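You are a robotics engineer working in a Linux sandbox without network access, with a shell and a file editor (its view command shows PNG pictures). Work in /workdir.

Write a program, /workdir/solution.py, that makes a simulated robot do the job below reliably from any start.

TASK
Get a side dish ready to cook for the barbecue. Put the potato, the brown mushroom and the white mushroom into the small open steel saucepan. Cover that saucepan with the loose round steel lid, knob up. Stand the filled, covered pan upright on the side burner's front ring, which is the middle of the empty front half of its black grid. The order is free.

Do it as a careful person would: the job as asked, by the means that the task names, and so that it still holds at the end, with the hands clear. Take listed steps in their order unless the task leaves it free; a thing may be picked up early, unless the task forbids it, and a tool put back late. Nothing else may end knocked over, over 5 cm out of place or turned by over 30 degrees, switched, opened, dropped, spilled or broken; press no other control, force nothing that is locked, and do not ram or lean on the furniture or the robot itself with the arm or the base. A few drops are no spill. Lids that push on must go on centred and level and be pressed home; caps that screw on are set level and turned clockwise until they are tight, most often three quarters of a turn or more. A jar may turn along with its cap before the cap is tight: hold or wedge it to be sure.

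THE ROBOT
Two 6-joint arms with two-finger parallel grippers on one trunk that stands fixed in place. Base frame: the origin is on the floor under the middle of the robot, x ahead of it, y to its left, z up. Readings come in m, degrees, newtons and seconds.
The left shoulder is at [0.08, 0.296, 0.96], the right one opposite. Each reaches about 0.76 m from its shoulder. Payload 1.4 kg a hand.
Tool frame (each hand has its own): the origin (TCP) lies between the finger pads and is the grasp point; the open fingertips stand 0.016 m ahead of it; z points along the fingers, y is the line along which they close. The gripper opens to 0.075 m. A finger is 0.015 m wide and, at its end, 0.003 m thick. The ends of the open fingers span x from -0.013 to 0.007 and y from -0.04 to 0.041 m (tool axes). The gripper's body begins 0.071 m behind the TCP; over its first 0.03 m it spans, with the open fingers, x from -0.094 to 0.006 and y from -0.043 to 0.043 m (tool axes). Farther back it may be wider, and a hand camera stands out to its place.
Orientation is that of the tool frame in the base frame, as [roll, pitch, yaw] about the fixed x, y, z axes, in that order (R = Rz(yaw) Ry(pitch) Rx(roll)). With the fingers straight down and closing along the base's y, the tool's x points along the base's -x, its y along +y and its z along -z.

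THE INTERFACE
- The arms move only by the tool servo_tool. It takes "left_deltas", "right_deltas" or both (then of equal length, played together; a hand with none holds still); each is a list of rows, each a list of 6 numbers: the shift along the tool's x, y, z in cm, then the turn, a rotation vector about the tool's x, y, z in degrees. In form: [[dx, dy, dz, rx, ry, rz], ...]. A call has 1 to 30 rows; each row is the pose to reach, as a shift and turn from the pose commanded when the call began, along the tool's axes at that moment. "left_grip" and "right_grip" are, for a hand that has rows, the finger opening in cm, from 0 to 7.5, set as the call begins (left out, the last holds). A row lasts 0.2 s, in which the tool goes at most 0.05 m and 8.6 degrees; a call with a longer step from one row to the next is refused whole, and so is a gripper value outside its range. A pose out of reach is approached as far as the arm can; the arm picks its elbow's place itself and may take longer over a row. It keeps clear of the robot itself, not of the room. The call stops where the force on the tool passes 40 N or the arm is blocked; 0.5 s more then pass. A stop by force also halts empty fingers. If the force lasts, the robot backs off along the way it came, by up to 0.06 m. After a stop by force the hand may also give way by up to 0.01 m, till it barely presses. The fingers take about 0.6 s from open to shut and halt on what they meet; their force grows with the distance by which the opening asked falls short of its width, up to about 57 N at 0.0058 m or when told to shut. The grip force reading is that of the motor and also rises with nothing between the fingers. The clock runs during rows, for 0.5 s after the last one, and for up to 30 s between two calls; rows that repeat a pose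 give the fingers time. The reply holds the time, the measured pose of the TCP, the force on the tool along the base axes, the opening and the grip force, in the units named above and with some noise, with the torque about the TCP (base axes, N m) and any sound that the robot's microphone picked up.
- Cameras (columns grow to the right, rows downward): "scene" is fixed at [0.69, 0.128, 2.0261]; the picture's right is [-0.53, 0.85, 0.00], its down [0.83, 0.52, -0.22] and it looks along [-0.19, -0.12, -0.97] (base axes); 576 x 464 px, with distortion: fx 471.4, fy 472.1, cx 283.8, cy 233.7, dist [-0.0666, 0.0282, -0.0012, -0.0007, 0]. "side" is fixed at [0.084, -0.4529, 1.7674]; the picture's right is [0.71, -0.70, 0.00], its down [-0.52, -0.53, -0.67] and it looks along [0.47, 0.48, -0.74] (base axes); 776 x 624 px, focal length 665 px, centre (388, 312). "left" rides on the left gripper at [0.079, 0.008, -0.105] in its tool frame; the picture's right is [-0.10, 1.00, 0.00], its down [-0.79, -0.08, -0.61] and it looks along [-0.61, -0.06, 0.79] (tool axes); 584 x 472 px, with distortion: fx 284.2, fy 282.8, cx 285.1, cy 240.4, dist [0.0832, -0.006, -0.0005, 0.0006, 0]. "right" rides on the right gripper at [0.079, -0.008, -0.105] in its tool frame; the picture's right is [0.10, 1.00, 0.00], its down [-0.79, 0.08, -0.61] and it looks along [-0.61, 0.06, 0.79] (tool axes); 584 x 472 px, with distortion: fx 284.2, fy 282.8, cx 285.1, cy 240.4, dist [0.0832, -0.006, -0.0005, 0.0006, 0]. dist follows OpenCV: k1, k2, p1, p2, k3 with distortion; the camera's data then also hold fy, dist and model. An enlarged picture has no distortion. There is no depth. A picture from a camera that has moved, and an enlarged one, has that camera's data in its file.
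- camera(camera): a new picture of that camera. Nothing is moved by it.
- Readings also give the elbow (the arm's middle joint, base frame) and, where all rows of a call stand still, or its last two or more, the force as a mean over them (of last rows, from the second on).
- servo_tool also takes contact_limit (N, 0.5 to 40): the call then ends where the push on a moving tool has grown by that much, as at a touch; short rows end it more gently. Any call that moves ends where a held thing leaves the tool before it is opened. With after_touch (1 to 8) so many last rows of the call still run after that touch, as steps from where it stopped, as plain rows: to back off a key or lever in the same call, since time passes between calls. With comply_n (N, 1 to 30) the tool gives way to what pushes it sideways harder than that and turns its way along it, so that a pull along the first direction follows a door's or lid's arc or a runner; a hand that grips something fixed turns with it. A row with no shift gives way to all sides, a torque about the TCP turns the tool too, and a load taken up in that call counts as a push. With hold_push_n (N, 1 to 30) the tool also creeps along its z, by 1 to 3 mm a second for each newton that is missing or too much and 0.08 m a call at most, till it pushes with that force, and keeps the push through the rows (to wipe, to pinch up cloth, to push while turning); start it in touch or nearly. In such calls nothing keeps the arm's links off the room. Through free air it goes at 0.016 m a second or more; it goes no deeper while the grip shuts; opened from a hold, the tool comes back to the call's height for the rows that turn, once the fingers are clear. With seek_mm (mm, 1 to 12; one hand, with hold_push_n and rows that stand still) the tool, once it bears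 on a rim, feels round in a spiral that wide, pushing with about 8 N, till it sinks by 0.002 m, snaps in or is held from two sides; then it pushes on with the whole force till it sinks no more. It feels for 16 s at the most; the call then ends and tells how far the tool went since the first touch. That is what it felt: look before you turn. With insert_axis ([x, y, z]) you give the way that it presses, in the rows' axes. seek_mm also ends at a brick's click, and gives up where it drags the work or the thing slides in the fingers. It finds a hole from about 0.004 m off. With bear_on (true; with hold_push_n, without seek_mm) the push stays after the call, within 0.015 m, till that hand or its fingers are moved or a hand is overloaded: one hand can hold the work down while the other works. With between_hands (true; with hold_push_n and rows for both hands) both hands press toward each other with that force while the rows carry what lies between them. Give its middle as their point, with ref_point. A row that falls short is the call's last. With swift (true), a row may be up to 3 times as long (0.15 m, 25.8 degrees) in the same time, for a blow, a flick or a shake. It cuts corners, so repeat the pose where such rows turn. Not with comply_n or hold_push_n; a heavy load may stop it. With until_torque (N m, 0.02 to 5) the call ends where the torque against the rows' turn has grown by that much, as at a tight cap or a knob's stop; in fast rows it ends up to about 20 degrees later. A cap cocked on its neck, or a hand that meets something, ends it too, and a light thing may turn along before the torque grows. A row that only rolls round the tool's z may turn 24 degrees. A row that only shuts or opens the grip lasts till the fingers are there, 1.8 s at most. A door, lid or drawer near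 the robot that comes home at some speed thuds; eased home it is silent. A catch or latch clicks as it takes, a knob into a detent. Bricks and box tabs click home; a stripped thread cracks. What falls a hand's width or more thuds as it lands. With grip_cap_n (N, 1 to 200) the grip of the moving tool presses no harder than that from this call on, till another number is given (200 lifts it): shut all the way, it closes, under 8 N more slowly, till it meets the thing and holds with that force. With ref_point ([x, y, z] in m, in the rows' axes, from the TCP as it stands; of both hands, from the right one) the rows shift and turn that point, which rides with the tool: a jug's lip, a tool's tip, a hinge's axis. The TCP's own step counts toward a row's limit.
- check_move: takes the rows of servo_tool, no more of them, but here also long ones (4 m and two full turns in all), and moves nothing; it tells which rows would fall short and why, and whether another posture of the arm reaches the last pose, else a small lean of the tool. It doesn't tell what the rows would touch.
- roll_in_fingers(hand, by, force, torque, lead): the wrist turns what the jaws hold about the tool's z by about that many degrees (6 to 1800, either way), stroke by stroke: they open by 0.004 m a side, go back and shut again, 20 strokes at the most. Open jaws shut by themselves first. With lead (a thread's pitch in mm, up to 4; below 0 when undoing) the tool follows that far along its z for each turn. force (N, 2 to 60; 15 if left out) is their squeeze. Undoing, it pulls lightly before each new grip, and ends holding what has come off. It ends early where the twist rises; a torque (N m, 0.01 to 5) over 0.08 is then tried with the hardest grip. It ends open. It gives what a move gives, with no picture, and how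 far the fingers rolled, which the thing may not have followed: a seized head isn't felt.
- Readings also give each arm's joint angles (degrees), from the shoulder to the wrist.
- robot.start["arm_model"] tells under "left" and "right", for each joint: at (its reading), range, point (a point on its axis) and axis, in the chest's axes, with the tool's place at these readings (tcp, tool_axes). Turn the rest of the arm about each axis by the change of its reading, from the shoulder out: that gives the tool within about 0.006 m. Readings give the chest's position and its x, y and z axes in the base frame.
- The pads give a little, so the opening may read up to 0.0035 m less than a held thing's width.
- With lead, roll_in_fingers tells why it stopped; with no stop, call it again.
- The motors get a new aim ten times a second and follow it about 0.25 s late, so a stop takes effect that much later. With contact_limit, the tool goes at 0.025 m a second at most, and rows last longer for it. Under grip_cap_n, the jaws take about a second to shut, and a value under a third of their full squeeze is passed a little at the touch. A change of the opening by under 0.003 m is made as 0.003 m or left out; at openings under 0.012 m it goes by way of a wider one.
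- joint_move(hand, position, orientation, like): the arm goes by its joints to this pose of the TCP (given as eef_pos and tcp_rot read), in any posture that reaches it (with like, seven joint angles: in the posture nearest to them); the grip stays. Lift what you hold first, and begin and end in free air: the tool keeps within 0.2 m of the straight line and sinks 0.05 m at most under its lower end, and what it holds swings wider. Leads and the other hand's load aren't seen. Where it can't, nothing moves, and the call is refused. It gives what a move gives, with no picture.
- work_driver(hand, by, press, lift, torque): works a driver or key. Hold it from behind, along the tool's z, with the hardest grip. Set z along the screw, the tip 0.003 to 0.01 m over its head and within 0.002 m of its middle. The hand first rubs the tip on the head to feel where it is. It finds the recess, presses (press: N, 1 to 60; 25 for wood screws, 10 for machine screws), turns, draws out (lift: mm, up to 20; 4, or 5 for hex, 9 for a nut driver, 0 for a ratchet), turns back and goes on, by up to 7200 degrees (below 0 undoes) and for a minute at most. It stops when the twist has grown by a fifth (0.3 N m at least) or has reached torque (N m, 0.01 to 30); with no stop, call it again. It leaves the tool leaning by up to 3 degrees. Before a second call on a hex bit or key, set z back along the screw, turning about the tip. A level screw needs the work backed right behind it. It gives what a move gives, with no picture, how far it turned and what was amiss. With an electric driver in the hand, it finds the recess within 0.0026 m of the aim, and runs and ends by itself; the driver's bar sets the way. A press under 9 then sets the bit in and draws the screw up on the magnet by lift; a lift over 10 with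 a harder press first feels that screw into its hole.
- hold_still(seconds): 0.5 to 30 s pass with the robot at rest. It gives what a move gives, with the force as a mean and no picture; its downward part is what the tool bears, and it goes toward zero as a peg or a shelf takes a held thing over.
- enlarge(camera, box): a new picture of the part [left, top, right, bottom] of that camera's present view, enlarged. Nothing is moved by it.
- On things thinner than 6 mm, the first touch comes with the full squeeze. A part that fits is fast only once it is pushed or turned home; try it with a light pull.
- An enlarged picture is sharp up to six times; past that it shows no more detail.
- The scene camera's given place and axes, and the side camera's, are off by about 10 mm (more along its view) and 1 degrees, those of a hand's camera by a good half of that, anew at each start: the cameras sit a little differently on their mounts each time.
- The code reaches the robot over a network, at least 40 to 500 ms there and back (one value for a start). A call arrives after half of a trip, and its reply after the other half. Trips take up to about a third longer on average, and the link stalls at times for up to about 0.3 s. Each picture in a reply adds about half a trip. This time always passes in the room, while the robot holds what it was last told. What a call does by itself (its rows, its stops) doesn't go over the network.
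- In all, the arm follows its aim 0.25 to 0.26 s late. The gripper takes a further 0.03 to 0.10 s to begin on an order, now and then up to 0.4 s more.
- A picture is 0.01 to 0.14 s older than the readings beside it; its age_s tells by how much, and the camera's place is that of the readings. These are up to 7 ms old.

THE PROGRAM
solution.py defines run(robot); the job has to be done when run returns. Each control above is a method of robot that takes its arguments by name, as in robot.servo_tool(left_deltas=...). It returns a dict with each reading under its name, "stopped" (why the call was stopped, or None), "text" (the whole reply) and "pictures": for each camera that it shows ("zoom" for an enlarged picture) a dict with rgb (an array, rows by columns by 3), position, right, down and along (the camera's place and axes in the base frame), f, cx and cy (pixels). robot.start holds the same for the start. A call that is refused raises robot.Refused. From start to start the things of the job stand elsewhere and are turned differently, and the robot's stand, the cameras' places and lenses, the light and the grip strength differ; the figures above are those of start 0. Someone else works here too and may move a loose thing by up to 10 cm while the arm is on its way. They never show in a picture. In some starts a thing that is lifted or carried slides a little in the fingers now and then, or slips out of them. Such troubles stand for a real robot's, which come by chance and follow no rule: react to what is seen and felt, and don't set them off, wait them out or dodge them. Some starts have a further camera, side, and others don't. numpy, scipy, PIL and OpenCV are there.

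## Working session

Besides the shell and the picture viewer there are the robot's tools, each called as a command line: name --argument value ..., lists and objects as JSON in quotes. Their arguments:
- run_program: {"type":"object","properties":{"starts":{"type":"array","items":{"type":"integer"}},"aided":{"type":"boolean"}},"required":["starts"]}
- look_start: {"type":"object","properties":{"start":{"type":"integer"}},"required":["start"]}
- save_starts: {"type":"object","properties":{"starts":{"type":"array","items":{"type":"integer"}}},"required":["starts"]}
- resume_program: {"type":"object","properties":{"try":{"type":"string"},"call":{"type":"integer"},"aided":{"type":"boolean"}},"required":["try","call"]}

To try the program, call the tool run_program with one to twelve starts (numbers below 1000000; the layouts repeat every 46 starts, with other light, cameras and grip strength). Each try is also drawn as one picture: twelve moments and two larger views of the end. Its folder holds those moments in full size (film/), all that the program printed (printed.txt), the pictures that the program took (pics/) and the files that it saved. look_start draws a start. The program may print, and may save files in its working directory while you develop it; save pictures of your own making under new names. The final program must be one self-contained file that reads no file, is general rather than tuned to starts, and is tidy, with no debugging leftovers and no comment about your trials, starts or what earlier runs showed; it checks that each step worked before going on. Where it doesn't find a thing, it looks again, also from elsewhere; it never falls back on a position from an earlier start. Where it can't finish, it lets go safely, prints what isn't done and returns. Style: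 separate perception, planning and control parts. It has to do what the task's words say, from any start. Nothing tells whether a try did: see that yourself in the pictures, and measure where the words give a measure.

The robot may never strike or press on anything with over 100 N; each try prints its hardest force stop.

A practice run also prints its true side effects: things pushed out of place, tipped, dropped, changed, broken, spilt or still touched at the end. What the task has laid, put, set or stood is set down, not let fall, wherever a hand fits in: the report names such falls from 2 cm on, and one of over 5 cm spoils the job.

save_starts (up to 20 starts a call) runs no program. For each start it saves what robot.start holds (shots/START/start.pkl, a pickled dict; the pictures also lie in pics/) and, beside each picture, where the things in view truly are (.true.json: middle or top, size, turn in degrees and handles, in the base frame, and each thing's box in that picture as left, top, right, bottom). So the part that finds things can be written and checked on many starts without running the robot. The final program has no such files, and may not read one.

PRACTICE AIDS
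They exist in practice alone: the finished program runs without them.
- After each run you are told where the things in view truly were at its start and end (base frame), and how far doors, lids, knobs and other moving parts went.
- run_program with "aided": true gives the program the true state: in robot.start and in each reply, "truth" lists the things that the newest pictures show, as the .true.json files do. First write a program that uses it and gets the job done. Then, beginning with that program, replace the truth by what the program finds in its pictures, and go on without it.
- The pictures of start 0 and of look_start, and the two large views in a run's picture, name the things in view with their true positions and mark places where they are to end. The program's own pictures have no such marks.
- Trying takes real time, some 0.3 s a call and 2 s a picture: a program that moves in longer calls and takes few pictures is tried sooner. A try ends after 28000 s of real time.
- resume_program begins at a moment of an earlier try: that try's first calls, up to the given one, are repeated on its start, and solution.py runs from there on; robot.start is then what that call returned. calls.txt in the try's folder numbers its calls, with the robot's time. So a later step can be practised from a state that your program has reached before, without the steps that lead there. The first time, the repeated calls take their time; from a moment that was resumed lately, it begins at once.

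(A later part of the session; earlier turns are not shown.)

```bash
cd /workdir && cat src/d_world.py
```

```text
# ----------------------------------------------------------------------------------------------
# Perception: where the things and the hands are
# ----------------------------------------------------------------------------------------------

class Belief:
    """The joint covariance of six error terms for each camera, arm and thing."""

    def __init__(self, names):
        self.slots = {name: 6 * k + np.arange(6) for k, name in enumerate(names)}
        self.covariance = np.eye(6 * len(names))

    def rows(self, names):
        return np.concatenate([self.slots[name] for name in names])

    def of(self, names):
        return self.covariance[np.ix_(self.rows(names), self.rows(names))]

    def loosen(self, name, deviations):
        self.covariance[self.slots[name], self.slots[name]] += np.square(deviations)

    def reset(self, name, deviations):
        self.covariance[self.slots[name]] = self.covariance[:, self.slots[name]] = 0
        self.loosen(name, deviations)

    def absorb(self, names, fit):
        """Takes in a fit of some errors and returns what follows from it for all of them."""
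        prior = self.of(names)
        gain = np.linalg.solve(prior, self.covariance[self.rows(names)]).T
        self.covariance -= gain @ (prior - fit.covariance) @ gain.T
        changes = gain @ fit.parameters
        return {name: changes[slot] for name, slot in self.slots.items()}


class World:
    """The best estimate of the things' poses, of the arms' joint errors and of the cameras' mounts.

    Riders are the things in the pan and the lid that closes it; their poses are kept in the pan's frame.
    """
    JOINT_ERROR = np.array([0.6, 1.2, 1.6, 2.2, 2.0, 2.2]) * DEG
    JOINT_PLAY = np.array([0.3, 0.4, 0.6, 0.6, 0.5, 0.5]) * DEG
    WORK_AREA, JUST_FOUND = ((0.3, -0.8), (1.1, 0.7)), spread(50, 0.5, 0.2, 5)
    LEAST_SEEN, FOUND_SUPPORT = 20, 0.55
    LEAST_SUPPORT = {"scene": 0.40, "left": 0.35, "right": 0.35}

    def __init__(self, robot, arms):
        self.robot, self.arms, self.things = robot, arms, make_things()
        self.belief = Belief(["scene", *HANDS, *self.things])
        self.belief.reset("scene", spread(10, 16, 0.8, 0.8))
        self.scene = Picture.from_reply(robot.start["pictures"]["scene"])
        self.mounts, self.last_joints, self.riders, self.refuted = {}, {}, {}, []
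        for hand in HANDS:
            self.belief.reset(hand, self.JOINT_ERROR)

    def __getitem__(self, name):
        if name in self.riders:
            return self.things[name].at(self["saucepan"].pose @ self.riders[name])
        for arm in self.arms.values():
            if arm.load == name:
                return self.things[name].at(arm.pose @ arm.grip)
        return self.things[name]

    def knows(self, name):
        """Whether a thing has a known place of its own."""
        return self.things[name].pose is not None

    def unknown(self):
        return [name for name in self.things if not self.knows(name) and name not in self.riders]

    def is_standing(self, name):
        return self.knows(name) and all(arm.load != name for arm in self.arms.values())

    def contents(self):
        return [self[name] for name in self.riders if name != "lid"]

    def standing(self, *without):
        """The things whose places are known and that no hand holds."""
        names = [name for name in self.things if self.is_standing(name) and name not in without]
        return [self[name] for name in names] + (self.contents() if "saucepan" in names else [])

    def floor_under(self, thing):
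        """The level at which a thing would come to rest if it were let go."""
        if thing.name != "saucepan" and self.knows("saucepan") and self["saucepan"].holds(thing):
            return self["saucepan"].position[2] + (Pan.HEIGHT if thing.name == "lid" else Pan.FLOOR)
        return self["side burner"].floor_under(thing.position)

    def room_for(self, thing, poses):
        """How far a thing at these poses on the counter would be from the other things and from the edges."""
        points = carry(poses, thing.hull)
        return np.minimum(clearance(points, self.standing(thing.name, "side burner")),
                          self["side burner"].from_edges(points).min(axis=-1))

    def put(self, thing, deviations):
        self.forget(thing.name)
        self.things[thing.name] = thing
        self.belief.reset(thing.name, deviations)

    def forget(self, name):
        self.things[name] = self.things[name].at(None)
        self.riders.pop(name, None)
        if name == "lid":
            self.things["saucepan"].lid = None

    def refute(self, name):
        """Forgets a thing's place, and holds it against finding the thing there again."""
        self.refuted.append(self[name])
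        self.forget(name)

    def stow(self, thing):
        """From now on the thing goes wherever the pan goes."""
        self.forget(thing.name)
        self.riders[thing.name] = inverse(self["saucepan"].pose) @ thing.pose
        if thing.name == "lid":
            self.things["saucepan"].lid = thing.at(self.riders["lid"])

    def stow_vegetables(self):
        for name, thing in list(self.things.items()):
            if isinstance(thing, Vegetable) and self.is_standing(name) and self["saucepan"].holds(thing):
                self.stow(thing)

    def calibrate_mount(self, hand, data):
        """Finds the camera's true place on the hand from the outline of the fingers; the best result is kept."""
        arm, picture = self.arms[hand], Picture.from_reply(data)
        nominal = inverse(arm.reading) @ picture.pose
        fitter = OutlineFit(picture, [Fingers(arm.opening)], lambda change: [inverse(nudged(nominal, change))],
                            np.diag(spread(5, 5, 0.5, 0.5) ** 2))
        along = np.r_[nominal[:3, 2], 0, 0, 0]
        fit = max((fitter.search(start=depth * MM * along) for depth in (-10, 0, 10)), key=lambda fit: fit.score)
        if fit.support[0] > self.mounts.get(hand, (None, -1))[1]:
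            self.mounts[hand] = nudged(nominal, fit.parameters), fit.support[0]

    def eye(self, camera):
        return self.scene.pose if camera == "scene" else self.arms[camera].pose @ self.mounts[camera][0]

    def take(self, camera, around=None, half_width=0.17):
        """A new picture, enlarged round a point if one is given, with its camera's best known pose."""
        if around is None:
            picture = Picture.from_reply(self.robot.camera(camera=camera)["pictures"][camera])
        else:
            half = half_width * self.scene.focal[0] / norm(around - self.scene.pose[:3, 3])
            middle = np.clip(self.scene.project(around), half, self.scene.size - half)
            box = [int(edge) for edge in (*(middle - half), *(middle + half))]
            picture = Picture.from_reply(self.robot.enlarge(camera=camera, box=box)["pictures"]["zoom"])
        picture.pose, picture.magnified = self.eye(camera), around is not None
        for hand, arm in self.arms.items():
            for part in Gripper.convex_parts(arm.opening):
                picture.hide(carry(arm.pose, part), 2 * MM if hand == camera else 6 * MM)
            if hand != camera:
                centres, radii = Gripper.body_balls()
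                balls = [*zip(carry(arm.pose, centres), radii), *zip(*arm_balls(hand, arm.joints + arm.offsets))]
                for centre, radius in balls:
                    picture.hide(centre[None], radius + 6 * MM)
        return picture

    def fit(self, picture, camera, names, screens):
        """The errors of a camera, of the arms and of things that best explain a picture; and their names."""
        holders = {arm.load: hand for hand, arm in self.arms.items() if arm.load in names}
        hands = [hand for hand in HANDS if hand == camera or hand in holders.values()]
        slots = ["scene"] * (camera == "scene") + hands + names

        def placing(errors):
            errors = dict(zip(slots, errors.reshape(-1, 6)))
            tools = {hand: forward(hand, self.arms[hand].joints + self.arms[hand].offsets + errors[hand])
                     for hand in hands}
            eye = inverse(nudged(picture.pose, errors[camera]) if camera == "scene"
                          else tools[camera] @ self.mounts[camera][0])
            return [eye @ (tools[holders[name]] @ slipped(self.arms[holders[name]].grip, errors[name])
                           if name in holders else nudged(self.things[name].pose, errors[name])) for name in names]

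        things, screens = [self.things[name] for name in names], [self[name] for name in screens]
        return OutlineFit(picture, things, placing, self.belief.of(slots), screens).search(), slots

    def match(self, picture, camera, least_supports, screens):
        """Tells of each thing in good view whether it is near its place; if all are, the fit is taken in."""
        names = list(least_supports)
        fit, slots = self.fit(picture, camera, names, [name for name in screens if name not in names])
        verdicts = {name: bool(support >= least_supports[name])
                    for name, seen, support in zip(names, fit.seen, fit.support) if seen >= self.LEAST_SEEN}
        if all(verdicts.values()):
            self.apply(self.belief.absorb(slots, fit))
            picture.pose = self.eye(camera)
        return verdicts

    def seek(self, picture, camera, name, screens):
        """The verdict on a thing that fits poorly; a wider search is taken in where it does clearly better."""
        near_support = self.fit(picture, camera, [name], [other for other in screens if other != name])[0].support[0]
        firm = self.belief.covariance.copy()
        strayed = np.minimum(spread(10, 3, 3, 10), 3 * self[name].unrest)
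        self.belief.loosen(name, strayed if self.is_standing(name) else 5 * self[name].creep)
        if camera in HANDS:
            self.belief.loosen(camera, self.JOINT_ERROR / 2)
        if self.match(picture, camera, {name: max(self.FOUND_SUPPORT, near_support + 0.15)}, screens).get(name):
            return True
        self.belief.covariance = firm
        return self.match(picture, camera, {name: self.LEAST_SUPPORT[camera]}, screens).get(name)

    def correct(self, picture, camera, names, sought):
        """Corrects the estimates by a picture and gives the verdicts; more is asked of sought things."""
        for hand, arm in self.arms.items():
            travel = np.abs(arm.joints - self.last_joints.get(hand, 0)).max()
            self.last_joints[hand] = arm.joints
            self.belief.loosen(hand, self.JOINT_PLAY * np.clip(travel / (15 * DEG), 0.4 * (hand == camera), 1.3))
            if arm.load:
                self.belief.loosen(arm.load, self[arm.load].creep)
        names = [name for name in names if self.knows(name) and picture.shows(picture.outline(self[name])[0]).any()]
        for name in names:
            self.belief.loosen(name, spread(0.5, 0, 0, 0.2))
        asked = {name: self.FOUND_SUPPORT if name in sought else self.LEAST_SUPPORT[camera] for name in names}
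        verdicts = {}
        while asked and not all((verdicts := self.match(picture, camera, asked, names)).values()):
            asked = {name: support for name, support in asked.items() if verdicts.get(name, True)}
        for name in names:
            if name not in asked:
                verdicts[name] = name in sought and self.seek(picture, camera, name, names)
        return verdicts

    def apply(self, changes):
        self.scene.pose = nudged(self.scene.pose, changes["scene"])
        for name, thing in self.things.items():
            if self.knows(name):
                self.things[name] = thing.at(nudged(thing.pose, changes[name]))
        for hand, arm in self.arms.items():
            arm.offsets = arm.offsets + changes[hand]
            if arm.load:
                arm.grip = slipped(arm.grip, changes[arm.load])

    def look_at(self, name, camera):
        """Looks at a thing and its neighbours. Tells whether it is still there, or None if it is out of sight."""
        spot, sought = self[name].spot, [name] + [arm.load for arm in self.arms.values()]
        names = [other for other in self.things if self.knows(other) and (
            camera == "scene" if other == "side burner" else other in sought or norm(self[other].position - spot) < 0.2)]
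        return self.correct(self.take(camera, spot if camera == "scene" else None), camera, names, sought).get(name)

    def find_burner(self, picture, camera):
        view = picture.from_above(*self.WORK_AREA, 1.5 * MM)
        for place in likely_places(view, self.things["side burner"], lambda place: True, 1):
            support, burner = fit_place(picture, at_front_end(picture, fit_place(picture, place)[1]))
            if support > self.FOUND_SUPPORT:
                self.put(burner, self.JUST_FOUND)
                self.match(picture, camera, {"side burner": 0}, [])

    def find(self, picture):
        """Searches a picture for loose things whose places are not known, and enters those that it finds."""
        view = picture.from_above(*self.WORK_AREA, 1.5 * MM)
        burner, others = self["side burner"], self.standing("side burner")

        def allowed(place):
            return (burner.is_work_area(place.position) and place.shows_in(picture)
                    and not any(place.overlaps(other) for other in others))

        def rated(place):
            """Any outline finds some edges on the grid."""
            floor = burner.floor_under(place.position)
            merit, place = rate_place(picture, view, place, floor, others)
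            refuted = sum(old.name == place.name and norm(old.position - place.position) < 0.03 for old in self.refuted)
            return merit - 0.15 * (floor > COUNTER) - 0.1 * refuted, place

        options = []
        for name in self.unknown():
            fits = map(rated, likely_places(view, self.things[name], allowed, 6 if name == "saucepan" else 3))
            options.append([(0, None)] + [(merit, place) for merit, place in fits if merit > self.FOUND_SUPPORT])
        for choice in sorted(itertools.product(*options), key=lambda choice: -sum(merit for merit, _ in choice)):
            places = [place for _, place in choice if place]
            if not any(one.overlaps(other) for one, other in itertools.combinations(places, 2)):
                for place in places:
                    self.put(place, self.JUST_FOUND)
                return

    def check_handle(self, picture):
        """Turns the pan to where its handle shows; the farther that is, the clearer it has to show."""
        merit, pan = along_handle(picture, self["saucepan"])
        angle = abs(wrap(heading(pan.pose) - heading(self["saucepan"].pose)))
        if angle > 3 * DEG and merit > (0.12 if angle < 20 * DEG else 0.2):
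            self.things["saucepan"] = pan
            self.belief.loosen("saucepan", spread(2, 0, 0, 1))

    def search(self, camera):
        """Checks the known things in a new picture and searches it for the others.

        A missing pan is sought together with its lid, since one can be taken for the other.
        """
        picture, names = self.take(camera), list(self.things)
        if camera == "scene":
            for name, there in self.correct(picture, camera, names, names).items():
                if not there and name != "side burner" and self.is_standing(name):
                    self.refute(name)
            if self.is_standing("saucepan"):
                self.check_handle(picture)
            elif "saucepan" in self.unknown() and self.is_standing("lid"):
                self.forget("lid")
        if not self.knows("side burner"):
            self.find_burner(picture, camera)
        if self.knows("side burner") and self.unknown():
            self.find(picture)
            if not self.knows("saucepan") and "lid" in self.riders:
                self.forget("lid")
                self.find(picture)
            self.correct(picture, camera, names if camera == "scene" else names[1:], names)

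    def inspect_pan(self):
        """Looks closely from above, to see how the lid sits on the pan, or what lies in it while it is being filled."""
        laid_on = self.is_standing("lid") and self["saucepan"].holds(self["lid"])
        covered = laid_on or "lid" in self.riders
        expected = [] if covered or self.floor_under(self["saucepan"]) > COUNTER else self.contents()
        for thing in expected:
            self.put(thing, thing.unrest)
        self.belief.loosen("saucepan", spread(0 if covered else 4, 0, 0, 0))
        picture, names = self.take("scene", self["saucepan"].position), list(self.things)
        verdicts = self.correct(picture, "scene", names, names)
        if covered and any(thing.brown and thing.shows_in(picture) for thing in self.contents()):
            self.forget("lid")
        elif laid_on and self["saucepan"].is_closed_by(self["lid"]):
            self.stow(self["lid"])
        for thing in expected:
            if verdicts.get(thing.name) is False:
                self.forget(thing.name)
        if self.unknown():
            self.find(self.take("scene"))
        self.stow_again(expected, picture)
        if verdicts.get("saucepan") is False:
            self.refute("saucepan")

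    def stow_again(self, vegetables, picture):
        """Enters vegetables as the pan's contents, but for those that were found elsewhere."""
        pan = self["saucepan"]
        for thing in vegetables:
            if not self.knows(thing.name):
                others = [other for other in self.standing("saucepan") if pan.holds(other)] + self.contents()
                self.put(likeliest_in_pan(picture, thing, pan, others), thing.unrest)
            if pan.holds(self[thing.name]):
                self.stow(sunk_in_pan(picture, self[thing.name], pan, self.contents()))
        self.stow_vegetables()
```

```bash
cd /workdir && cat src/e_planning.py
```

```text
# ----------------------------------------------------------------------------------------------
# Planning: grasps, placements and ways that the arms can reach and that touch nothing
# ----------------------------------------------------------------------------------------------

RANDOM = np.random.default_rng(0)


def minimise(cost, low, high, size=90, rounds=45, guess=None):
    """Differential evolution in a box; cost takes a stack of parameter rows."""
    pool = RANDOM.uniform(low, high, (8 * size, len(low)))
    if guess is not None:
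        pool = guess + np.linspace(0, 1, len(pool))[:, None] * (pool - guess)
    costs = cost(pool)
    for _ in range(rounds):
        order = np.argsort(costs)[:size]
        pool, costs = pool[order], costs[order]
        leader, first, second = (pool[RANDOM.integers(n, size=size)] for n in (size // 5, size, size))
        trial = pool + RANDOM.uniform(0.3, 0.9, (size, 1)) * (leader - pool + first - second)
        trial = np.clip(np.where(RANDOM.random(pool.shape) < 0.9, trial, pool), low, high)
        trial_costs = cost(trial)
        pool = np.where((trial_costs < costs)[:, None], trial, pool)
        costs = np.minimum(trial_costs, costs)
    return costs.min(), pool[np.argmin(costs)]


def strain(margin, wanted):
    """Nothing where a margin is as large as wanted, 1 where half of it is left, and steep from there."""
    missing = 2 * np.maximum(1 - margin / wanted, 0)
    return np.where(missing < 2, 0.5 * (missing ** 2 + missing ** 4), 18 * missing - 26)


def arm_strain(hand, poses, opening, obstacles, gaps):
    """The strain of reach and of clearance; gaps are those wanted for the fingers and for the rest of the arm."""
    joints, room = solve_joints(hand, poses)
    fingers = Gripper.finger_points(opening)
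    body, body_radii = Gripper.body_balls()
    arm, arm_radii = arm_balls(hand, joints)
    rest = clearance(np.concatenate([carry(poses, body), arm], axis=-2), obstacles, np.r_[body_radii, arm_radii])
    reach = strain(room - 2 * MM, 8 * MM) + np.maximum(1 - room / (25 * MM), 0) ** 2
    return reach + strain(clearance(carry(poses, fingers), obstacles), gaps[0]) + strain(rest, gaps[1])


def sag_strain(hand, poses, load, grips):
    """The robot takes an arm for blocked if it rests too far below its command."""
    joints = solve_joints(hand, poses)[0]
    commands = joints - sag(hand, joints, carry(grips, load.weight_point[None])[..., 0, :], load.weight)
    return strain(0.078 - norm(forward(hand, commands)[..., :3, 3] - poses[..., :3, 3]), 0.035)


def passage_cost(hand, inner, outer, opening, obstacles, gaps, load=None, grip=None):
    """The cost of the straight passage between a pose at a thing and one away from it, for stacks of both."""
    poses = between(inner, outer, (0, 0.18, 0.38, 0.58, 0.78, 1))
    cost = arm_strain(hand, poses, opening, obstacles, gaps)
    if load is not None:
        wanted = np.array([2, 4, 4, 5, 6, 10])[:, None] * MM
        cost += strain(clearance(carry(raised(poses, 3 * MM) @ grip, load.hull), obstacles), wanted)
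    return 0.5 * cost.max(axis=0) + 0.5 * cost[0]


def pitched(hand, poses, angle):
    """The poses turned about their own origins so that the fingers point farther out from the arm's base."""
    ray = poses[..., :3, 3] - ARM_BASE[hand]
    facing = turn("z", np.arctan2(ray[..., 1], ray[..., 0]))
    result = facing @ turn("y", -angle) @ np.swapaxes(facing, -1, -2) @ poses
    result[..., :3, 3] = poses[..., :3, 3]
    return result


def drawn_back(hand, poses, back, up):
    ray = unit((poses[..., :3, 3] - ARM_BASE[hand]) * [1, 1, 0])
    return shift(-back * ray[..., 0], -back * ray[..., 1], up) @ poses


def lifted(hand, pose, back, up):
    """The pose drawn back and raised, with the fingers turned outward as far as the arm's reach asks for."""
    options = pitched(hand, np.array([drawn_back(hand, pose, back, up)] * 13), np.arange(13) * 2 * DEG)
    return options[np.argmax(np.minimum(solve_joints(hand, options)[1], 6 * MM))]


class Pick:
    """A family of grasps: the hand's turn, the place in the fingers and the side from which it comes."""
    STAND_OFF, GAPS = 0.06, (6 * MM, 12 * MM)
    low = np.array([-130 * DEG, 0, -118 * DEG, -7 * MM, -12 * MM, 0, -50 * DEG, 0])
    high = np.array([130 * DEG, 100 * DEG, 118 * DEG, 0, 8 * MM, 1, 30 * DEG, 25 * DEG])
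    steps = np.array([8 * DEG, 4 * DEG, 8 * DEG, MM, MM, 0.1, 5 * DEG, 3 * DEG])

    def __init__(self, world, hand, name):
        self.world, self.hand, self.name = world, hand, name
        self.opening = min(world[name].width + 0.022, Gripper.WIDE)

    def poses(self, rows):
        """The hand's poses at the thing and at the stand-off from which it comes."""
        thing = self.world[self.name]
        yaw, tilt, roll, across, ahead, along, side, pitch = rows.T
        centres = carry(thing.pose, thing.grip_points(along))
        grasps = shift(*centres.T) @ tool_turn(yaw, tilt, roll) @ shift(-across, 0, -ahead)
        stand_offs = grasps @ shift(self.STAND_OFF * np.sin(side), 0, -self.STAND_OFF * np.cos(side))
        return grasps, pitched(self.hand, stand_offs, pitch)

    def cost(self, rows):
        thing, (grasps, stand_offs) = self.world[self.name], self.poses(rows)
        _, _, _, across, ahead, _, side, pitch = rows.T
        manner = ((across + 4 * MM) / (6 * MM)) ** 2 + ((ahead + 3 * MM) / (12 * MM)) ** 2 + 0.3 * side ** 2 + pitch ** 2
        view = strain(carry(grasps, Gripper.CAMERA[None])[:, 0, 2] - COUNTER - 0.01, 0.025)
        return (manner + view + thing.grip_cost(inverse(thing.pose) @ grasps)
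                + passage_cost(self.hand, grasps, stand_offs, self.opening, self.world.standing(), self.GAPS))


class Place:
    """A family of placements. Subclasses give the thing's poses, their cost and the level at which it comes to rest.

    The last two numbers of a row tell how far the entry is drawn back and turned outward.
    """
    base, GAPS, LOOSENING = "side burner", (6 * MM, 14 * MM), 18 * MM

    def __init__(self, world, hand, name):
        self.world, self.hand, self.name = world, hand, name
        self.opening = min(world[name].width + self.LOOSENING, Gripper.WIDE)

    def poses(self, rows, grips=None):
        """The hand's poses at the release and at the entry."""
        goals = self.goals(rows)
        releases = goals @ inverse(self.world.arms[self.hand].grip if grips is None else grips)
        entries = drawn_back(self.hand, releases, rows[:, -2], self.rise(goals))
        return releases, pitched(self.hand, entries, rows[:, -1])

    def obstacles(self):
        return self.world.standing(self.name)

    def rise(self, goals):
        return 0.04

    def exits(self, releases, entries):
        return releases @ shift(0, 0, -0.06)

    def cost(self, rows, grips=None):
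        grips = self.world.arms[self.hand].grip if grips is None else grips
        thing, obstacles = self.world[self.name], self.obstacles()
        releases, entries = self.poses(rows, grips)
        manner = (rows[:, -2] / 0.1) ** 2 + rows[:, -1] ** 2
        leaving = arm_strain(self.hand, self.exits(releases, entries), self.opening, obstacles, self.GAPS)
        return (manner + self.goal_cost(self.goals(rows)) + sag_strain(self.hand, entries, thing, grips) + 0.3 * leaving
                + passage_cost(self.hand, releases, entries, self.opening, obstacles, self.GAPS, thing, grips))


class IntoPan(Place):
    """As deep in the pan as the hand can go."""
    base, words, GAPS, LOOSENING = "saucepan", "in the saucepan", (4 * MM, 8 * MM), 7 * MM
    low = np.array([-0.043, -0.043, 0, -2 * np.pi, -40 * DEG, -40 * DEG, 0, 0])
    high = np.array([0.043, 0.043, 0.06, 2 * np.pi, 40 * DEG, 40 * DEG, 0.06, 30 * DEG])
    steps = np.array([6 * MM, 6 * MM, 8 * MM, 15 * DEG, 15 * DEG, 15 * DEG, 10 * MM, 4 * DEG])

    def obstacles(self):
        hollow = HollowPan("saucepan", self.world["saucepan"].pose)
        return self.world.standing(self.name, "saucepan") + [hollow] + self.world.contents()

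    def floor(self):
        """The pose of the thing when it stands in the middle of the empty pan."""
        return shift(*self.world["saucepan"].position + (Pan.FLOOR + self.world[self.name].rest_height) * UP)

    def goals(self, rows):
        x, y, height, yaw, roll, pitch = rows[:, :6].T
        return self.floor() @ shift(x, y, height) @ turn("z", yaw) @ turn("y", pitch) @ turn("x", roll)

    def rise(self, goals):
        return self.floor()[2, 3] + Pan.HEIGHT + 0.014 - goals[:, 2, 3]

    def exits(self, releases, entries):
        return entries

    def rest_level(self, goals):
        return self.floor()[2, 3]


class PotatoIntoPan(IntoPan):
    """To one side, so that the mushrooms find room beside it."""

    def goal_cost(self, goals):
        middle = inverse(goals) @ self.floor()
        crowding = np.maximum(0.018 - np.abs(middle[:, 1, 3]), 0) / 0.009
        return ((goals[:, 2, 3] - self.floor()[2, 3]) / 0.010) ** 2 + (lean(goals) / (30 * DEG)) ** 2 + crowding ** 2


class MushroomIntoPan(IntoPan):
    """By the wall, where it comes to lie low and, if it is the first, leaves a low place for the second."""
    BALL, ROUND = 0.023, Pan.BORE - 0.026

    def __init__(self, world, hand, name):
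        super().__init__(world, hand, name)
        contents = world.contents()
        spots = world["saucepan"].position + self.ROUND * spokes(72, -np.pi, np.pi)
        heights = np.arange(Pan.FLOOR + self.BALL, 0.13, 0.002)
        columns = spots[:, None, None] + heights[:, None, None] * UP
        rests = np.max(np.where(clearance(columns, contents) < self.BALL, heights, heights[0]), axis=1)
        apart = norm(spots[:, None] - spots) > 2.15 * self.BALL
        highest = np.maximum(rests, np.where(apart, rests, np.inf).min(axis=1)) if len(contents) < 2 else rests
        self.rests = rests + world["saucepan"].position[2]
        self.spot_costs = 3 * strain(Pan.HEIGHT - self.BALL - highest + 0.004, 0.025) + (rests - heights[0]) / 0.02

    def look_up(self, table, goals):
        offsets = goals - self.floor()
        spots = (np.arctan2(offsets[..., 1, 3], offsets[..., 0, 3]) + np.pi) / (2 * np.pi) * len(table) - 0.5
        return np.interp(spots, np.arange(len(table)), table, period=len(table))

    def rest_level(self, goals):
        return self.look_up(self.rests, goals)

    def goal_cost(self, goals):
        radius, fall = norm((goals - self.floor())[:, :2, 3]), goals[:, 2, 3] - self.rest_level(goals)
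        return (self.look_up(self.spot_costs, goals) + ((radius - self.ROUND) / 0.007) ** 2 + (fall / 0.009) ** 2
                + (lean(goals) / (50 * DEG)) ** 2)


class OnSpot(Place):
    """Level on a spot, and turned as little as the arm allows."""
    EASY_TURN = 120 * DEG
    low, high = np.array([-2 * np.pi, 0, 0]), np.array([2 * np.pi, 0.03, 0])
    steps = np.array([10 * DEG, 10 * MM, DEG])

    def goals(self, rows):
        return shift(*self.spot()) @ turn("z", rows[:, 0])

    def rest_level(self, goals):
        return self.spot()[2]

    def goal_cost(self, goals):
        return (wrap(heading(goals) - heading(self.world[self.name].pose)) / self.EASY_TURN) ** 2


class OnPan(OnSpot):
    base, words = "saucepan", "on the saucepan"
    high = np.array([2 * np.pi, 0.04, 8 * DEG])

    def spot(self):
        return self.world["saucepan"].position + Pan.HEIGHT * UP


class OnRing(OnSpot):
    words, LOOSENING, EASY_TURN = "on the front ring", 32 * MM, 35 * DEG

    def spot(self):
        return self.world["side burner"].ring


class OnCounter(Place):
    """On a free part of the counter where the hand can take the thing again with ease."""
    low, high = np.array([0.35, -0.7, -2 * np.pi, 0, 0]), np.array([0.9, 0.4, 2 * np.pi, 0.04, 10 * DEG])
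    steps = np.array([5 * MM, 5 * MM, 10 * DEG, 10 * MM, 3 * DEG])

    def goals(self, rows):
        return shift(rows[:, 0], rows[:, 1], self.rest_level(None)) @ turn("z", rows[:, 2])

    def rest_level(self, goals):
        return COUNTER + self.world[self.name].rest_height

    def goal_cost(self, goals):
        thing, spots = self.world[self.name], goals[:, :3, 3]
        rays = (spots - ARM_BASE[self.hand]) * [1, 1, 0]
        askew = np.sum(unit(rays) * goals[:, :3, 1], axis=1) * isinstance(thing, Potato)
        return (((norm(rays) - 0.54) / 0.06) ** 2 + (askew / 0.4) ** 2 + (norm(spots - thing.position) / 0.25) ** 2
                + strain(self.world.room_for(thing, goals), 0.035))


class ForOtherHand(OnCounter):
    """On a free part of the counter from which the other hand can take the thing."""

    def goal_cost(self, goals):
        thing, spots = self.world[self.name], goals[:, :3, 3]
        farther = np.max([norm(spots - base) for base in ARM_BASE.values()], axis=0)
        return (np.maximum(farther - 0.56, 0) / 0.08) ** 2 + strain(self.world.room_for(thing, goals), 0.025)


class Transfer:
    """A family of grasps, each together with the placement that follows it."""

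    def __init__(self, world, hand, name, place_kind):
        self.pick, self.place = pick, place = Pick(world, hand, name), place_kind(world, hand, name)
        self.world, self.hand, self.name, self.opening = world, hand, name, pick.opening
        self.low, self.high = np.r_[pick.low, place.low], np.r_[pick.high, place.high]
        self.steps = np.r_[pick.steps, place.steps]

    def split(self, rows):
        return np.split(rows, [len(Pick.low)], axis=-1)

    def poses(self, rows):
        return self.pick.poses(self.split(rows)[0])

    def cost(self, rows):
        pick_rows, place_rows = self.split(rows)
        grips = inverse(self.pick.poses(pick_rows)[0]) @ self.world[self.name].pose
        return self.pick.cost(pick_rows) + self.place.cost(place_rows, grips)


class Slide:
    """A family of ways to draw a far lid nearer: the fingertips nip the near edge of its knob from above and below."""
    name, opening, SQUEEZE, GAPS = "lid", 0.025, 10.0, (6 * MM, 12 * MM)
    KNOB_PLACE, WANTED_RADIUS = np.array([2, 0, 19]) * MM, 0.63
    low, high = np.array([-130, 60, -100, -45]) * DEG, np.array([130, 82, 100, 45]) * DEG
    steps = np.array([8, 4, 5, 5]) * DEG

    def __init__(self, world, hand):
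        self.world, self.hand = world, hand

    def poses(self, rows):
        knob = self.world["lid"].position + (Lid.KNOB_HEIGHT - 2 * MM) * UP
        nips = shift(*knob) @ tool_turn(*rows[:, :3].T) @ shift(*-self.KNOB_PLACE)
        return nips, nips @ shift(0, 0, -0.05)

    def pulls(self, rows):
        ray = (self.world["lid"].position - ARM_BASE[self.hand]) * [1, 1, 0]
        length = max(norm(ray) - self.WANTED_RADIUS, 0.03)
        return shift(*(turn("z", rows[:, 3])[:, :3, :3] @ unit(ray) * -length).T)

    def cost(self, rows):
        (nips, stand_offs), pulls = self.poses(rows), self.pulls(rows)
        lid, others = self.world["lid"], self.world.standing("lid")
        manner = ((np.abs(rows[:, 2]) - 90 * DEG) / (5 * DEG)) ** 2 + ((rows[:, 1] - 75 * DEG) / (10 * DEG)) ** 2
        return (manner + (rows[:, 3] / (30 * DEG)) ** 2 + strain(self.world.room_for(lid, pulls @ lid.pose), 0.03)
                + passage_cost(self.hand, nips, stand_offs, self.opening, others, self.GAPS)
                + passage_cost(self.hand, pulls @ nips, pulls @ stand_offs, self.opening, others, self.GAPS))


def plan(family):
    """The cost and the row of the best member of a family."""
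    return minimise(family.cost, family.low, family.high, rounds=7 * len(family.low))


def replan(family, row):
    """The cost and the row of the best member of a family near a given one, by what is known now."""
    low, high = np.maximum(family.low, row - family.steps), np.minimum(family.high, row + family.steps)
    return minimise(lambda rows: family.cost(rows) + 0.1 * np.sum(((rows - row) / family.steps) ** 2, axis=1),
                    low, high, size=30, rounds=20, guess=row)


def plan_way(hand, start, end, opening, obstacles, load=None, grip=None):
    """Poses from start to end: a straight line in the joints, bowed so as to keep clear of things."""
    first, last = solve_joints(hand, np.array([start, end]))[0]

    def ways(rows, count):
        part = np.linspace(0, 1, count)[:, None, None]
        bows = np.sin(np.pi * part) * rows[:, :6] + 0.5 * np.sin(2 * np.pi * part) * rows[:, 6:]
        return first + part * (last - first) + bows

    def cost(rows):
        joints = ways(rows, 26)[1:-1]
        poses = forward(hand, joints)
        total = arm_strain(hand, poses, opening, obstacles, (20 * MM, 24 * MM))
        total += strain(joints[..., 2] - JOINT_LOW[2], 10 * DEG)
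        if load is not None:
            total += strain(clearance(carry(poses @ grip, load.hull), obstacles), 18 * MM)
            total += load.stays_level * (lean(poses @ grip) / (6 * DEG)) ** 2
        return total.max(axis=0) + total.mean(axis=0) + np.sum(rows ** 2, axis=1)

    best = np.zeros(12)
    least = cost(best[None])[0]
    if least > 0.2:
        reach = np.tile([15, 25, 30, 30, 20, 25], 2) * DEG
        least, best = minimise(cost, -reach, reach, size=40, rounds=35, guess=best)
    return least, forward(hand, ways(best[None], 40)[:, 0])
```

```bash
cd /workdir && cat src/f_control.py src/g_job.py
```

```text
# ----------------------------------------------------------------------------------------------
# Control: an arm that follows poses, allowing for its joint errors, friction and sag
# ----------------------------------------------------------------------------------------------

class Arm:
    """Joints are as read; with offsets added they are the true ones, and bias is what the command adds."""
    MOST_ROWS, MOST_BIAS = 30, 18 * MM

    def __init__(self, robot, hand):
        self.robot, self.hand = robot, hand
        self.offsets, self.bias = np.zeros(6), np.zeros(6)
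        self.load = self.grip = None
        self.weight, self.weight_point = 0.0, np.zeros(3)
        self.note(robot.start)
        self.command = self.joints

    def note(self, reply):
        self.reading = shift(*reply[f"{self.hand}_eef_pos"])
        self.reading[:3, :3] = Rotation.from_euler("xyz", reply[f"{self.hand}_tcp_rot"], degrees=True).as_matrix()
        self.joints = solve_joints(self.hand, self.reading, least_bend=0)[0]
        self.opening, self.pressure = reply[f"{self.hand}_gripper_width"], reply[f"{self.hand}_grip_force"]
        self.posture = reply[f"{self.hand}_joint angles"]

    @property
    def pose(self):
        return forward(self.hand, self.joints + self.offsets)

    def commands_for(self, poses):
        joints = solve_joints(self.hand, poses)[0] - self.offsets
        commands = joints - sag(self.hand, joints, self.weight_point, self.weight) + self.bias
        return np.clip(commands, JOINT_LOW + 1.5 * DEG, JOINT_HIGH - 1.5 * DEG)

    def send(self, commands, opening=None, **options):
        """One call that runs through joint commands."""
        relative = inverse(forward(self.hand, self.command)) @ forward(self.hand, commands)
        turns = Rotation.from_matrix(relative[:, :3, :3]).as_rotvec(degrees=True)
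        options[f"{self.hand}_deltas"] = np.column_stack([100 * relative[:, :3, 3], turns]).tolist()
        if opening is not None:
            options[f"{self.hand}_grip"] = float(np.clip(100 * opening, 0, 7.5))
        reply = self.robot.servo_tool(**options)
        self.note(reply)
        if reply["stopped"] or "out of reach" in reply["text"]:
            self.bias = np.zeros(6)
            self.command = self.commands_for(self.pose)
            self.anchor()
            raise Contact(f"the {self.hand} arm was stopped")
        self.command = commands[-1]

    def follow(self, poses, speed=0.11, at_once=False):
        """Moves smoothly through true poses at up to that speed, or at once: in a single call."""
        way = np.vstack([np.linspace(self.command, self.commands_for(poses[0]), 8), self.commands_for(poses[1:])])
        frames = forward(self.hand, way)
        steps = np.array([change_between(*pair) for pair in zip(frames, frames[1:])])
        rows = np.r_[0, np.cumsum(np.maximum(norm(steps[:, :3]), 0.25 * norm(steps[:, 3:])) / (0.2 * speed) + 1e-6)]
        calls = 1 if at_once else int(np.ceil(rows[-1] / 22))
        count = min(int(np.ceil(1.25 * rows[-1] / calls)) + 2, self.MOST_ROWS)
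        paces = np.minimum(np.minimum(np.arange(count), np.arange(count)[::-1]) + 0.7, 0.2 * count + 1)
        for call in range(calls):
            stops = (call + np.cumsum(paces) / paces.sum()) / calls * rows[-1]
            self.send(resampled(way, np.interp(stops, rows, np.arange(len(way)))))

    def move(self, pose, speed=0.06):
        self.follow(between(self.pose, pose, np.linspace(0, 1, 12)), speed)

    def settle(self, pose, tolerance=2 * MM, tries=3):
        """Adds to the command until the hand rests at the pose, unless something is in its way."""
        for _ in range(tries):
            start, error = self.pose, change_between(self.pose, pose)[:3]
            if gap_between(start, pose) < tolerance:
                break
            missing = solve_joints(self.hand, pose)[0] - self.joints - self.offsets
            bias = self.bias + self.command + 0.8 * missing - self.commands_for(pose)
            size = gap_between(self.reading, forward(self.hand, self.joints + bias))
            self.bias = bias * self.MOST_BIAS / max(size, self.MOST_BIAS)
            self.send(np.linspace(self.command, self.commands_for(pose), 4)[1:])
            if norm(error) > 0.011 and change_between(start, self.pose)[:3] @ unit(error) < 0.0015:
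                self.relax(self.weight)
                raise Contact(f"the {self.hand} hand has met something")

    def relax(self, weight=0.0):
        """Takes away all push and pull but that for a weight, so that the hand stays where it is."""
        self.weight, self.bias = weight, np.zeros(6)
        self.move(self.pose, 0.03)

    def lower_weight(self, pose):
        """Goes down to a pose, or as far as the load lets it, and leaves the weight to what is under it."""
        self.weight, self.bias = 0.0, np.zeros(6)
        with contextlib.suppress(Contact):
            self.move(pose, 0.02)
            self.relax()

    def set_fingers(self, opening, force=200.0):
        """The next move begins without bias. A stop does no harm here, since the arm is to stand still anyway."""
        self.bias = np.zeros(6)
        with contextlib.suppress(Contact):
            self.send(self.command[None], opening, grip_cap_n=force)

    def open_fingers(self, opening):
        """Gives the order again where a stop has halted the fingers."""
        enough = min(self.opening, opening - 5 * MM) + 2 * MM
        for _ in range(3):
            self.set_fingers(opening)
            if self.opening > enough:
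                break

    def wait(self, seconds=0.5):
        self.note(self.robot.hold_still(seconds=seconds))

    def presses(self, force):
        """Whether the fingers press harder than that; a reading that is near it is taken thrice."""
        readings = [self.pressure]
        while abs(readings[0] - force) < 0.7 and len(readings) < 3:
            self.wait()
            readings.append(self.pressure)
        return np.mean(readings) > force

    def pinch(self, width):
        """Closes lightly on a soft thing that is at most so wide, in tries that each end a little narrower.

        A fine order given in touch can squeeze hard, so each try opens first and ends with the smallest step.
        """
        free = width
        while free > 0.7 * width:
            self.set_fingers(free + 6.5 * MM)
            self.set_fingers(free + 2 * MM)
            self.set_fingers(self.opening - 2.2 * MM)
            if self.presses(1.5):
                break
            free = min(free - 0.2 * MM, self.opening)

    def anchor(self):
        """Makes the robot's commanded pose equal to the one kept here, with the elbow bent the same way."""
        pose = forward(self.hand, self.command)
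        angles = Rotation.from_matrix(pose[:3, :3]).as_euler("xyz", degrees=True)
        posture = [*self.posture[:3], float(self.command[2] / DEG), *self.posture[4:]]
        try:
            self.note(self.robot.joint_move(hand=self.hand, position=pose[:3, 3].tolist(),
                                            orientation=angles.tolist(), like=posture))
        except self.robot.Refused:
            self.command = self.joints


class Worker:
    """One hand at work: it takes things up and sets them down, guided by the cameras."""
    LOOKOUT = np.array([0, -20, 90, 82, 0, 0]) * DEG
    WORST_COST, HEAVY, SLACK = 150, 5.0, 0.45

    def __init__(self, world, hand):
        self.world, self.hand, self.arm = world, hand, world.arms[hand]
        self.way_out, self.opening, self.place_kind = None, Gripper.WIDE, None
        self.awake = self.at_rest = self.alarmed = False

    def get_ready(self):
        if not self.awake:
            self.wake()
        elif not self.at_rest:
            self.recover()

    def wake(self):
        """Brings the hand up to its lookout and calibrates its camera."""
        arm, world = self.arm, self.world
        world.calibrate_mount(self.hand, world.robot.start["pictures"][self.hand])
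        if arm.pose[2, 3] < 0.97:
            arm.move(drawn_back(self.hand, arm.pose, 0.02, 0.985 - arm.pose[2, 3]), 0.12)
        self.park()
        world.calibrate_mount(self.hand, world.robot.camera(camera=self.hand)["pictures"][self.hand])
        self.awake = True

    def way(self, start, end):
        arm, world = self.arm, self.world
        load = world.things.get(arm.load)
        return plan_way(self.hand, start, end, round(arm.opening, 2), world.standing(), load, arm.grip)[1]

    def park(self, swing=0.0):
        self.arm.bias, self.way_out, self.at_rest = np.zeros(6), None, False
        self.arm.follow(self.way(self.arm.pose, forward(self.hand, self.LOOKOUT + [swing, 0, 0, 0, 0, 0])))
        self.arm.anchor()
        self.at_rest = True

    def step_aside(self, angle):
        """Swings the arm outward about its base, so that it hides other things and sees other things."""
        arm, swing = self.arm, angle if self.hand == "left" else -angle
        if not arm.load:
            self.park(swing)
        elif arm.weight < self.HEAVY:
            base = shift(*ARM_BASE[self.hand])
            high = lifted(self.hand, arm.pose, 0.01, max(COUNTER + 0.19 - arm.pose[2, 3], 0))
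            arm.move(high)
            arm.follow(base @ turn("z", np.linspace(0, swing, 12)) @ inverse(base) @ high)

    def watch(self, name, overhead=False):
        """Corrects the estimates round a thing. A doubt of the hand's camera alone is heeded once."""
        close = self.world.look_at(name, self.hand)
        above = self.world.look_at(name, "scene") if overhead or close is False else None
        if above is False or close is False and above is None and not self.alarmed:
            self.alarmed = True
            raise Trouble(f"the {name} is not where it was")

    def revise(self, family, row):
        cost, row = replan(family, row)
        if cost > self.WORST_COST:
            raise Trouble(f"the {family.name} cannot be moved as planned")
        return row

    def go(self, pose, speed=0.05):
        self.arm.move(pose, speed)
        self.arm.settle(pose)

    def holds(self, name):
        """Whether the fingers press on something of the thing's width."""
        return 0.68 < self.arm.opening / self.world[name].width < 1.25 and self.arm.presses(self.SLACK)

    def approach(self, family, row):
        """Brings the hand to the thing in stages, with a look after each; returns the revised row."""
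        arm, name = self.arm, family.name

        def stage(fraction):
            target, stand_off = family.poses(row[None])
            return between(stand_off[0], target[0], [fraction])[0]

        self.opening, self.at_rest = family.opening, False
        arm.set_fingers(self.opening)
        way = self.way(arm.pose, stage(0))
        arm.follow(way[:max(np.argmax(norm(way[:, :3, 3] - way[-1, :3, 3]) < 0.08), 2)])
        self.watch(name, overhead=True)
        row = self.revise(family, row)
        arm.follow(self.way(arm.pose, stage(0)))
        arm.settle(stage(0))
        self.watch(name, overhead=True)
        row = self.revise(family, row)
        self.way_out = stage(0)
        for fraction in (0.5, 1):
            self.go(stage(fraction))
            self.watch(name)
        arm.settle(stage(1))
        return row

    def slide(self, slide, row):
        arm, world = self.arm, self.world
        row = self.approach(slide, row)
        pull = slide.pulls(row[None])[0]
        nip, stand_off = (poses[0] for poses in slide.poses(row[None]))
        arm.set_fingers(0, slide.SQUEEZE)
        if not 0.005 < arm.opening < 0.022:
            raise Trouble("the fingers did not close on the lid")
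        world.put(world["lid"].at(pull @ world["lid"].pose), spread(10, 1, 1, 3))
        self.way_out = None
        arm.move(pull @ nip, 0.04)
        arm.set_fingers(self.opening)
        arm.move(pull @ stand_off)
        self.park()

    def transfer(self, transfer, row):
        row, self.place_kind = self.approach(transfer, row), type(transfer.place)
        self.grip(transfer.name)
        self.deliver(transfer.place, transfer.split(row)[1])

    def deliver(self, place, row=None):
        self.at_rest = False
        self.set_down(place, self.carry_to(place, row))
        self.park()
        self.alarmed = False

    def grip(self, name):
        """Closes the fingers, which centres the thing between them."""
        arm, world, thing = self.arm, self.world, self.world[name]
        if thing.soft_width:
            arm.pinch(thing.soft_width)
        else:
            arm.set_fingers(0, thing.squeeze)
        if not self.holds(name):
            raise Trouble(f"the fingers did not close on the {name}")
        if thing.soft_width and arm.opening < 0.93 * thing.width and not self.alarmed:
            self.alarmed = True
            world.put(thing.tumbled().resting(*thing.position[:2]), thing.unrest)
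            raise Trouble(f"the {name} has rolled between the fingers")
        grip = inverse(arm.pose) @ thing.pose
        held_point = min(carry(grip, thing.grip_points(np.linspace(0, 1, 21))), key=norm)
        arm.grip, arm.load = shift(0, -held_point[1], 0) @ grip, name
        world.belief.reset(name, 2.5 * thing.creep)
        world.look_at(name, self.hand)

    def carry_to(self, place, row):
        """Lifts the thing and takes it to the entry of its place; a heavy one without a halt."""
        arm, thing = self.arm, self.world[self.arm.load]
        cost, row = plan(place) if row is None else replan(place, row)
        if cost > 4:
            cost, row = min((cost, row), plan(place), key=lambda option: option[0])
        if cost > self.WORST_COST:
            raise Trouble(f"the {thing.name} cannot be set down as it is held")
        heavy = thing.weight > self.HEAVY
        clear = lifted(self.hand, arm.pose, 0.005, 0.065 if heavy else 0.035)
        way = self.way(clear, place.poses(row[None])[1][0])
        arm.weight, arm.weight_point = thing.weight, carry(arm.grip, thing.weight_point[None])[0]
        self.way_out = None
        self.world.belief.loosen(thing.name, 1.5 * thing.creep)
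        arm.follow(np.vstack([between(arm.pose, clear, np.linspace(0, 0.9, 8)), way]), at_once=heavy)
        return row

    def set_down(self, place, row):
        """Lowers the thing in stages, with a look before each; a heavy one is let go only once it stands."""
        arm, world, name = self.arm, self.world, self.arm.load
        heavy = arm.weight > self.HEAVY

        def stage(fraction):
            release, entry = place.poses(row[None])
            return between(entry[0], release[0], [fraction])[0]

        with contextlib.suppress(*[Contact] * heavy):
            for fraction in (0, 0.45, 0.75) if heavy else (0, 0.5, 0.85, 1):
                if not self.holds(name):
                    raise Trouble(f"the {name} has slipped out")
                self.watch(place.base, overhead=fraction == 0 or not isinstance(place, IntoPan))
                row = self.revise(place, row)
                self.way_out = stage(0)
                self.go(stage(fraction), 0.04)
        self.watch(place.base, overhead=not isinstance(place, IntoPan))
        if heavy:
            arm.lower_weight(stage(1))
        else:
            arm.settle(stage(1))
        self.way_out = place.exits(arm.pose, stage(0))
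        self.opening = max(place.opening, arm.opening + place.LOOSENING)
        self.let_go(place.rest_level(world[name].pose))
        arm.move(self.way_out)

    def let_go(self, level):
        """Opens the fingers; the thing is expected at that level under them."""
        arm, world = self.arm, self.world
        thing = world[arm.load].tumbled()
        arm.load, arm.weight = None, 0.0
        world.put(thing.resting(*thing.position[:2], heading(thing.pose), level - thing.rest_height), thing.unrest)
        if world.knows("saucepan"):
            world.stow_vegetables()
        arm.open_fingers(self.opening)

    def recover(self):
        """After trouble: finds out whether the hand still holds its thing, and backs away."""
        arm, world = self.arm, self.world
        if arm.load:
            thing = world[arm.load]
            arm.wait(1.5)
            if not self.holds(thing.name):
                self.let_go(world.floor_under(thing) + thing.rest_height)
        else:
            arm.relax()
            arm.open_fingers(self.opening)
        way_out, self.way_out = self.way_out, None
        if way_out is not None:
            arm.move(way_out)
        if not arm.load:
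            self.park()
        self.at_rest = True

    def put_away(self):
        """Frees the hand: it sets its thing on the counter, or else lowers it where it is."""
        arm, world = self.arm, self.world
        if arm.load:
            try:
                self.deliver(OnCounter(world, self.hand, arm.load))
            except (Trouble, world.robot.Refused):
                self.recover()
        if arm.load:
            thing = world[arm.load]
            level = world.floor_under(thing) + thing.rest_height
            arm.lower_weight(raised(arm.pose, level - thing.position[2]))
            self.way_out = arm.pose @ shift(0, 0, -0.06)
            self.let_go(level)
            self.recover()


# ----------------------------------------------------------------------------------------------
# The job
# ----------------------------------------------------------------------------------------------

class Job:
    MOST_STEPS, MOST_FAILURES = 26, 6
    GOOD_COST, FAIR_COST, POOR_COST = 4, 8, 30
    LID_REACH = 0.62

    def __init__(self, robot):
        self.world = World(robot, {hand: Arm(robot, hand) for hand in HANDS})
        self.workers = {hand: Worker(self.world, hand) for hand in HANDS}
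        self.troubles = (Trouble, robot.Refused)
        self.easings = {"potato": 1, "lid": 4}

    def survey(self):
        """Finds all things; where one is not found, the arms step aside and the hands' cameras help."""
        world, fresh = self.world, not self.world.knows("saucepan")
        for thing in world.standing("side burner"):
            world.belief.loosen(thing.name, spread(2, 0, 0, 2))
        for angle in np.array([0, 25, -20]) * DEG:
            if angle:
                for worker in self.workers.values():
                    worker.step_aside(angle)
            world.search("scene")
            if world.is_standing("saucepan"):
                world.inspect_pan()
            for hand in HANDS:
                if angle and world.unknown():
                    world.search(hand)
            if not world.unknown():
                break
        else:
            raise Trouble("not found: " + ", ".join(world.unknown()))
        verdicts = [world.look_at("saucepan", hand) for hand in HANDS if fresh]
        if False in verdicts and True not in verdicts and not world.refuted:
            world.refute("saucepan")
            raise Trouble("the hands' cameras do not see the saucepan")

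    def open_steps(self):
        """What is not done yet, in order: each thing with the kind of its place.

        The pan travels without its loose lid, unless the ring is too far for the lid to be laid on there.
        """
        world = self.world
        steps = [("potato", PotatoIntoPan), ("brown mushroom", MushroomIntoPan), ("white mushroom", MushroomIntoPan),
                 ("saucepan", OnRing), ("lid", OnPan)]
        done = list(world.riders)
        if world.knows("side burner"):
            ring = world["side burner"].ring
            if norm(ring - ARM_BASE[nearest_hand(ring)]) > self.LID_REACH:
                steps[-2:] = steps[-1], steps[-2]
            if world.is_standing("saucepan") and norm(world["saucepan"].position - ring) < 0.02:
                done.append("saucepan")
        return [(name, place_kind) for name, place_kind in steps if name not in done]

    def best_transfer(self, steps):
        """The cost, the row and the family of the best way to do one of some steps; the nearer hand comes first.

        What no hand can take all the way to the pan is laid down for the hand that is nearer to the pan.
        """
        world, options = self.world, []

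        def consider(hand, name, place_kind, bearable_cost):
            if all(option[0] > bearable_cost for option in options):
                transfer = Transfer(world, hand, name, place_kind)
                options.append((*plan(transfer), transfer))

        for name, place_kind in steps:
            distances = {hand: norm(world[name].position - ARM_BASE[hand]) for hand in HANDS}
            for rank, hand in enumerate(sorted(HANDS, key=distances.get)):
                if rank == 0 or distances[hand] < 0.8:
                    consider(hand, name, place_kind, self.GOOD_COST)
        for name, _ in steps:
            giver = nearest_hand(world[name].position)
            if giver != nearest_hand(world["saucepan"].position):
                consider(giver, name, ForOtherHand, self.POOR_COST)
        return min(options, key=lambda option: option[0])

    def ease(self, name, hand, cost):
        """Slides a far lid nearer, or lays an awkward potato better; tells whether it did."""
        worker = self.workers[hand]
        if not self.easings.get(name) or self.world.floor_under(self.world[name]) > COUNTER:
            return False
        if name == "lid" and cost > self.GOOD_COST:
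            family, act = Slide(self.world, hand), worker.slide
        elif name == "potato" and cost > self.FAIR_COST:
            family, act = Transfer(self.world, hand, name, OnCounter), worker.transfer
        else:
            return False
        easing_cost, row = plan(family)
        if easing_cost < cost:
            act(family, row)
            self.easings[name] -= 1
        return easing_cost < cost

    def do_next(self, steps):
        for hand, worker in self.workers.items():
            name = worker.arm.load
            if name:
                return worker.deliver(worker.place_kind(self.world, hand, name))
        cost, row, transfer = self.best_transfer([step for step in steps if step[1] is steps[0][1]])
        if not self.ease(transfer.name, transfer.hand, cost):
            if cost > Worker.WORST_COST:
                raise Trouble(f"the {transfer.name} is out of reach")
            self.workers[transfer.hand].transfer(transfer, row)

    def run(self):
        failures = 0
        for _ in range(self.MOST_STEPS):
            try:
                for worker in self.workers.values():
                    worker.get_ready()
                self.survey()
                if not self.open_steps():
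                    print("Done: the filled and covered saucepan stands on the front ring.")
                    return
                self.do_next(self.open_steps())
                failures = 0
            except self.troubles as trouble:
                print(f"Trouble: {trouble}.")
                failures += 1
            if failures == self.MOST_FAILURES:
                break
        self.give_up()

    def give_up(self):
        for worker in self.workers.values():
            for action in (worker.get_ready, worker.put_away):
                try:
                    action()
                except self.troubles as trouble:
                    print(f"Trouble: {trouble}.")
        for name, place_kind in self.open_steps():
            print(f"Not done: the {name} is not {place_kind.words}.")


def run(robot):
    Job(robot).run()
```

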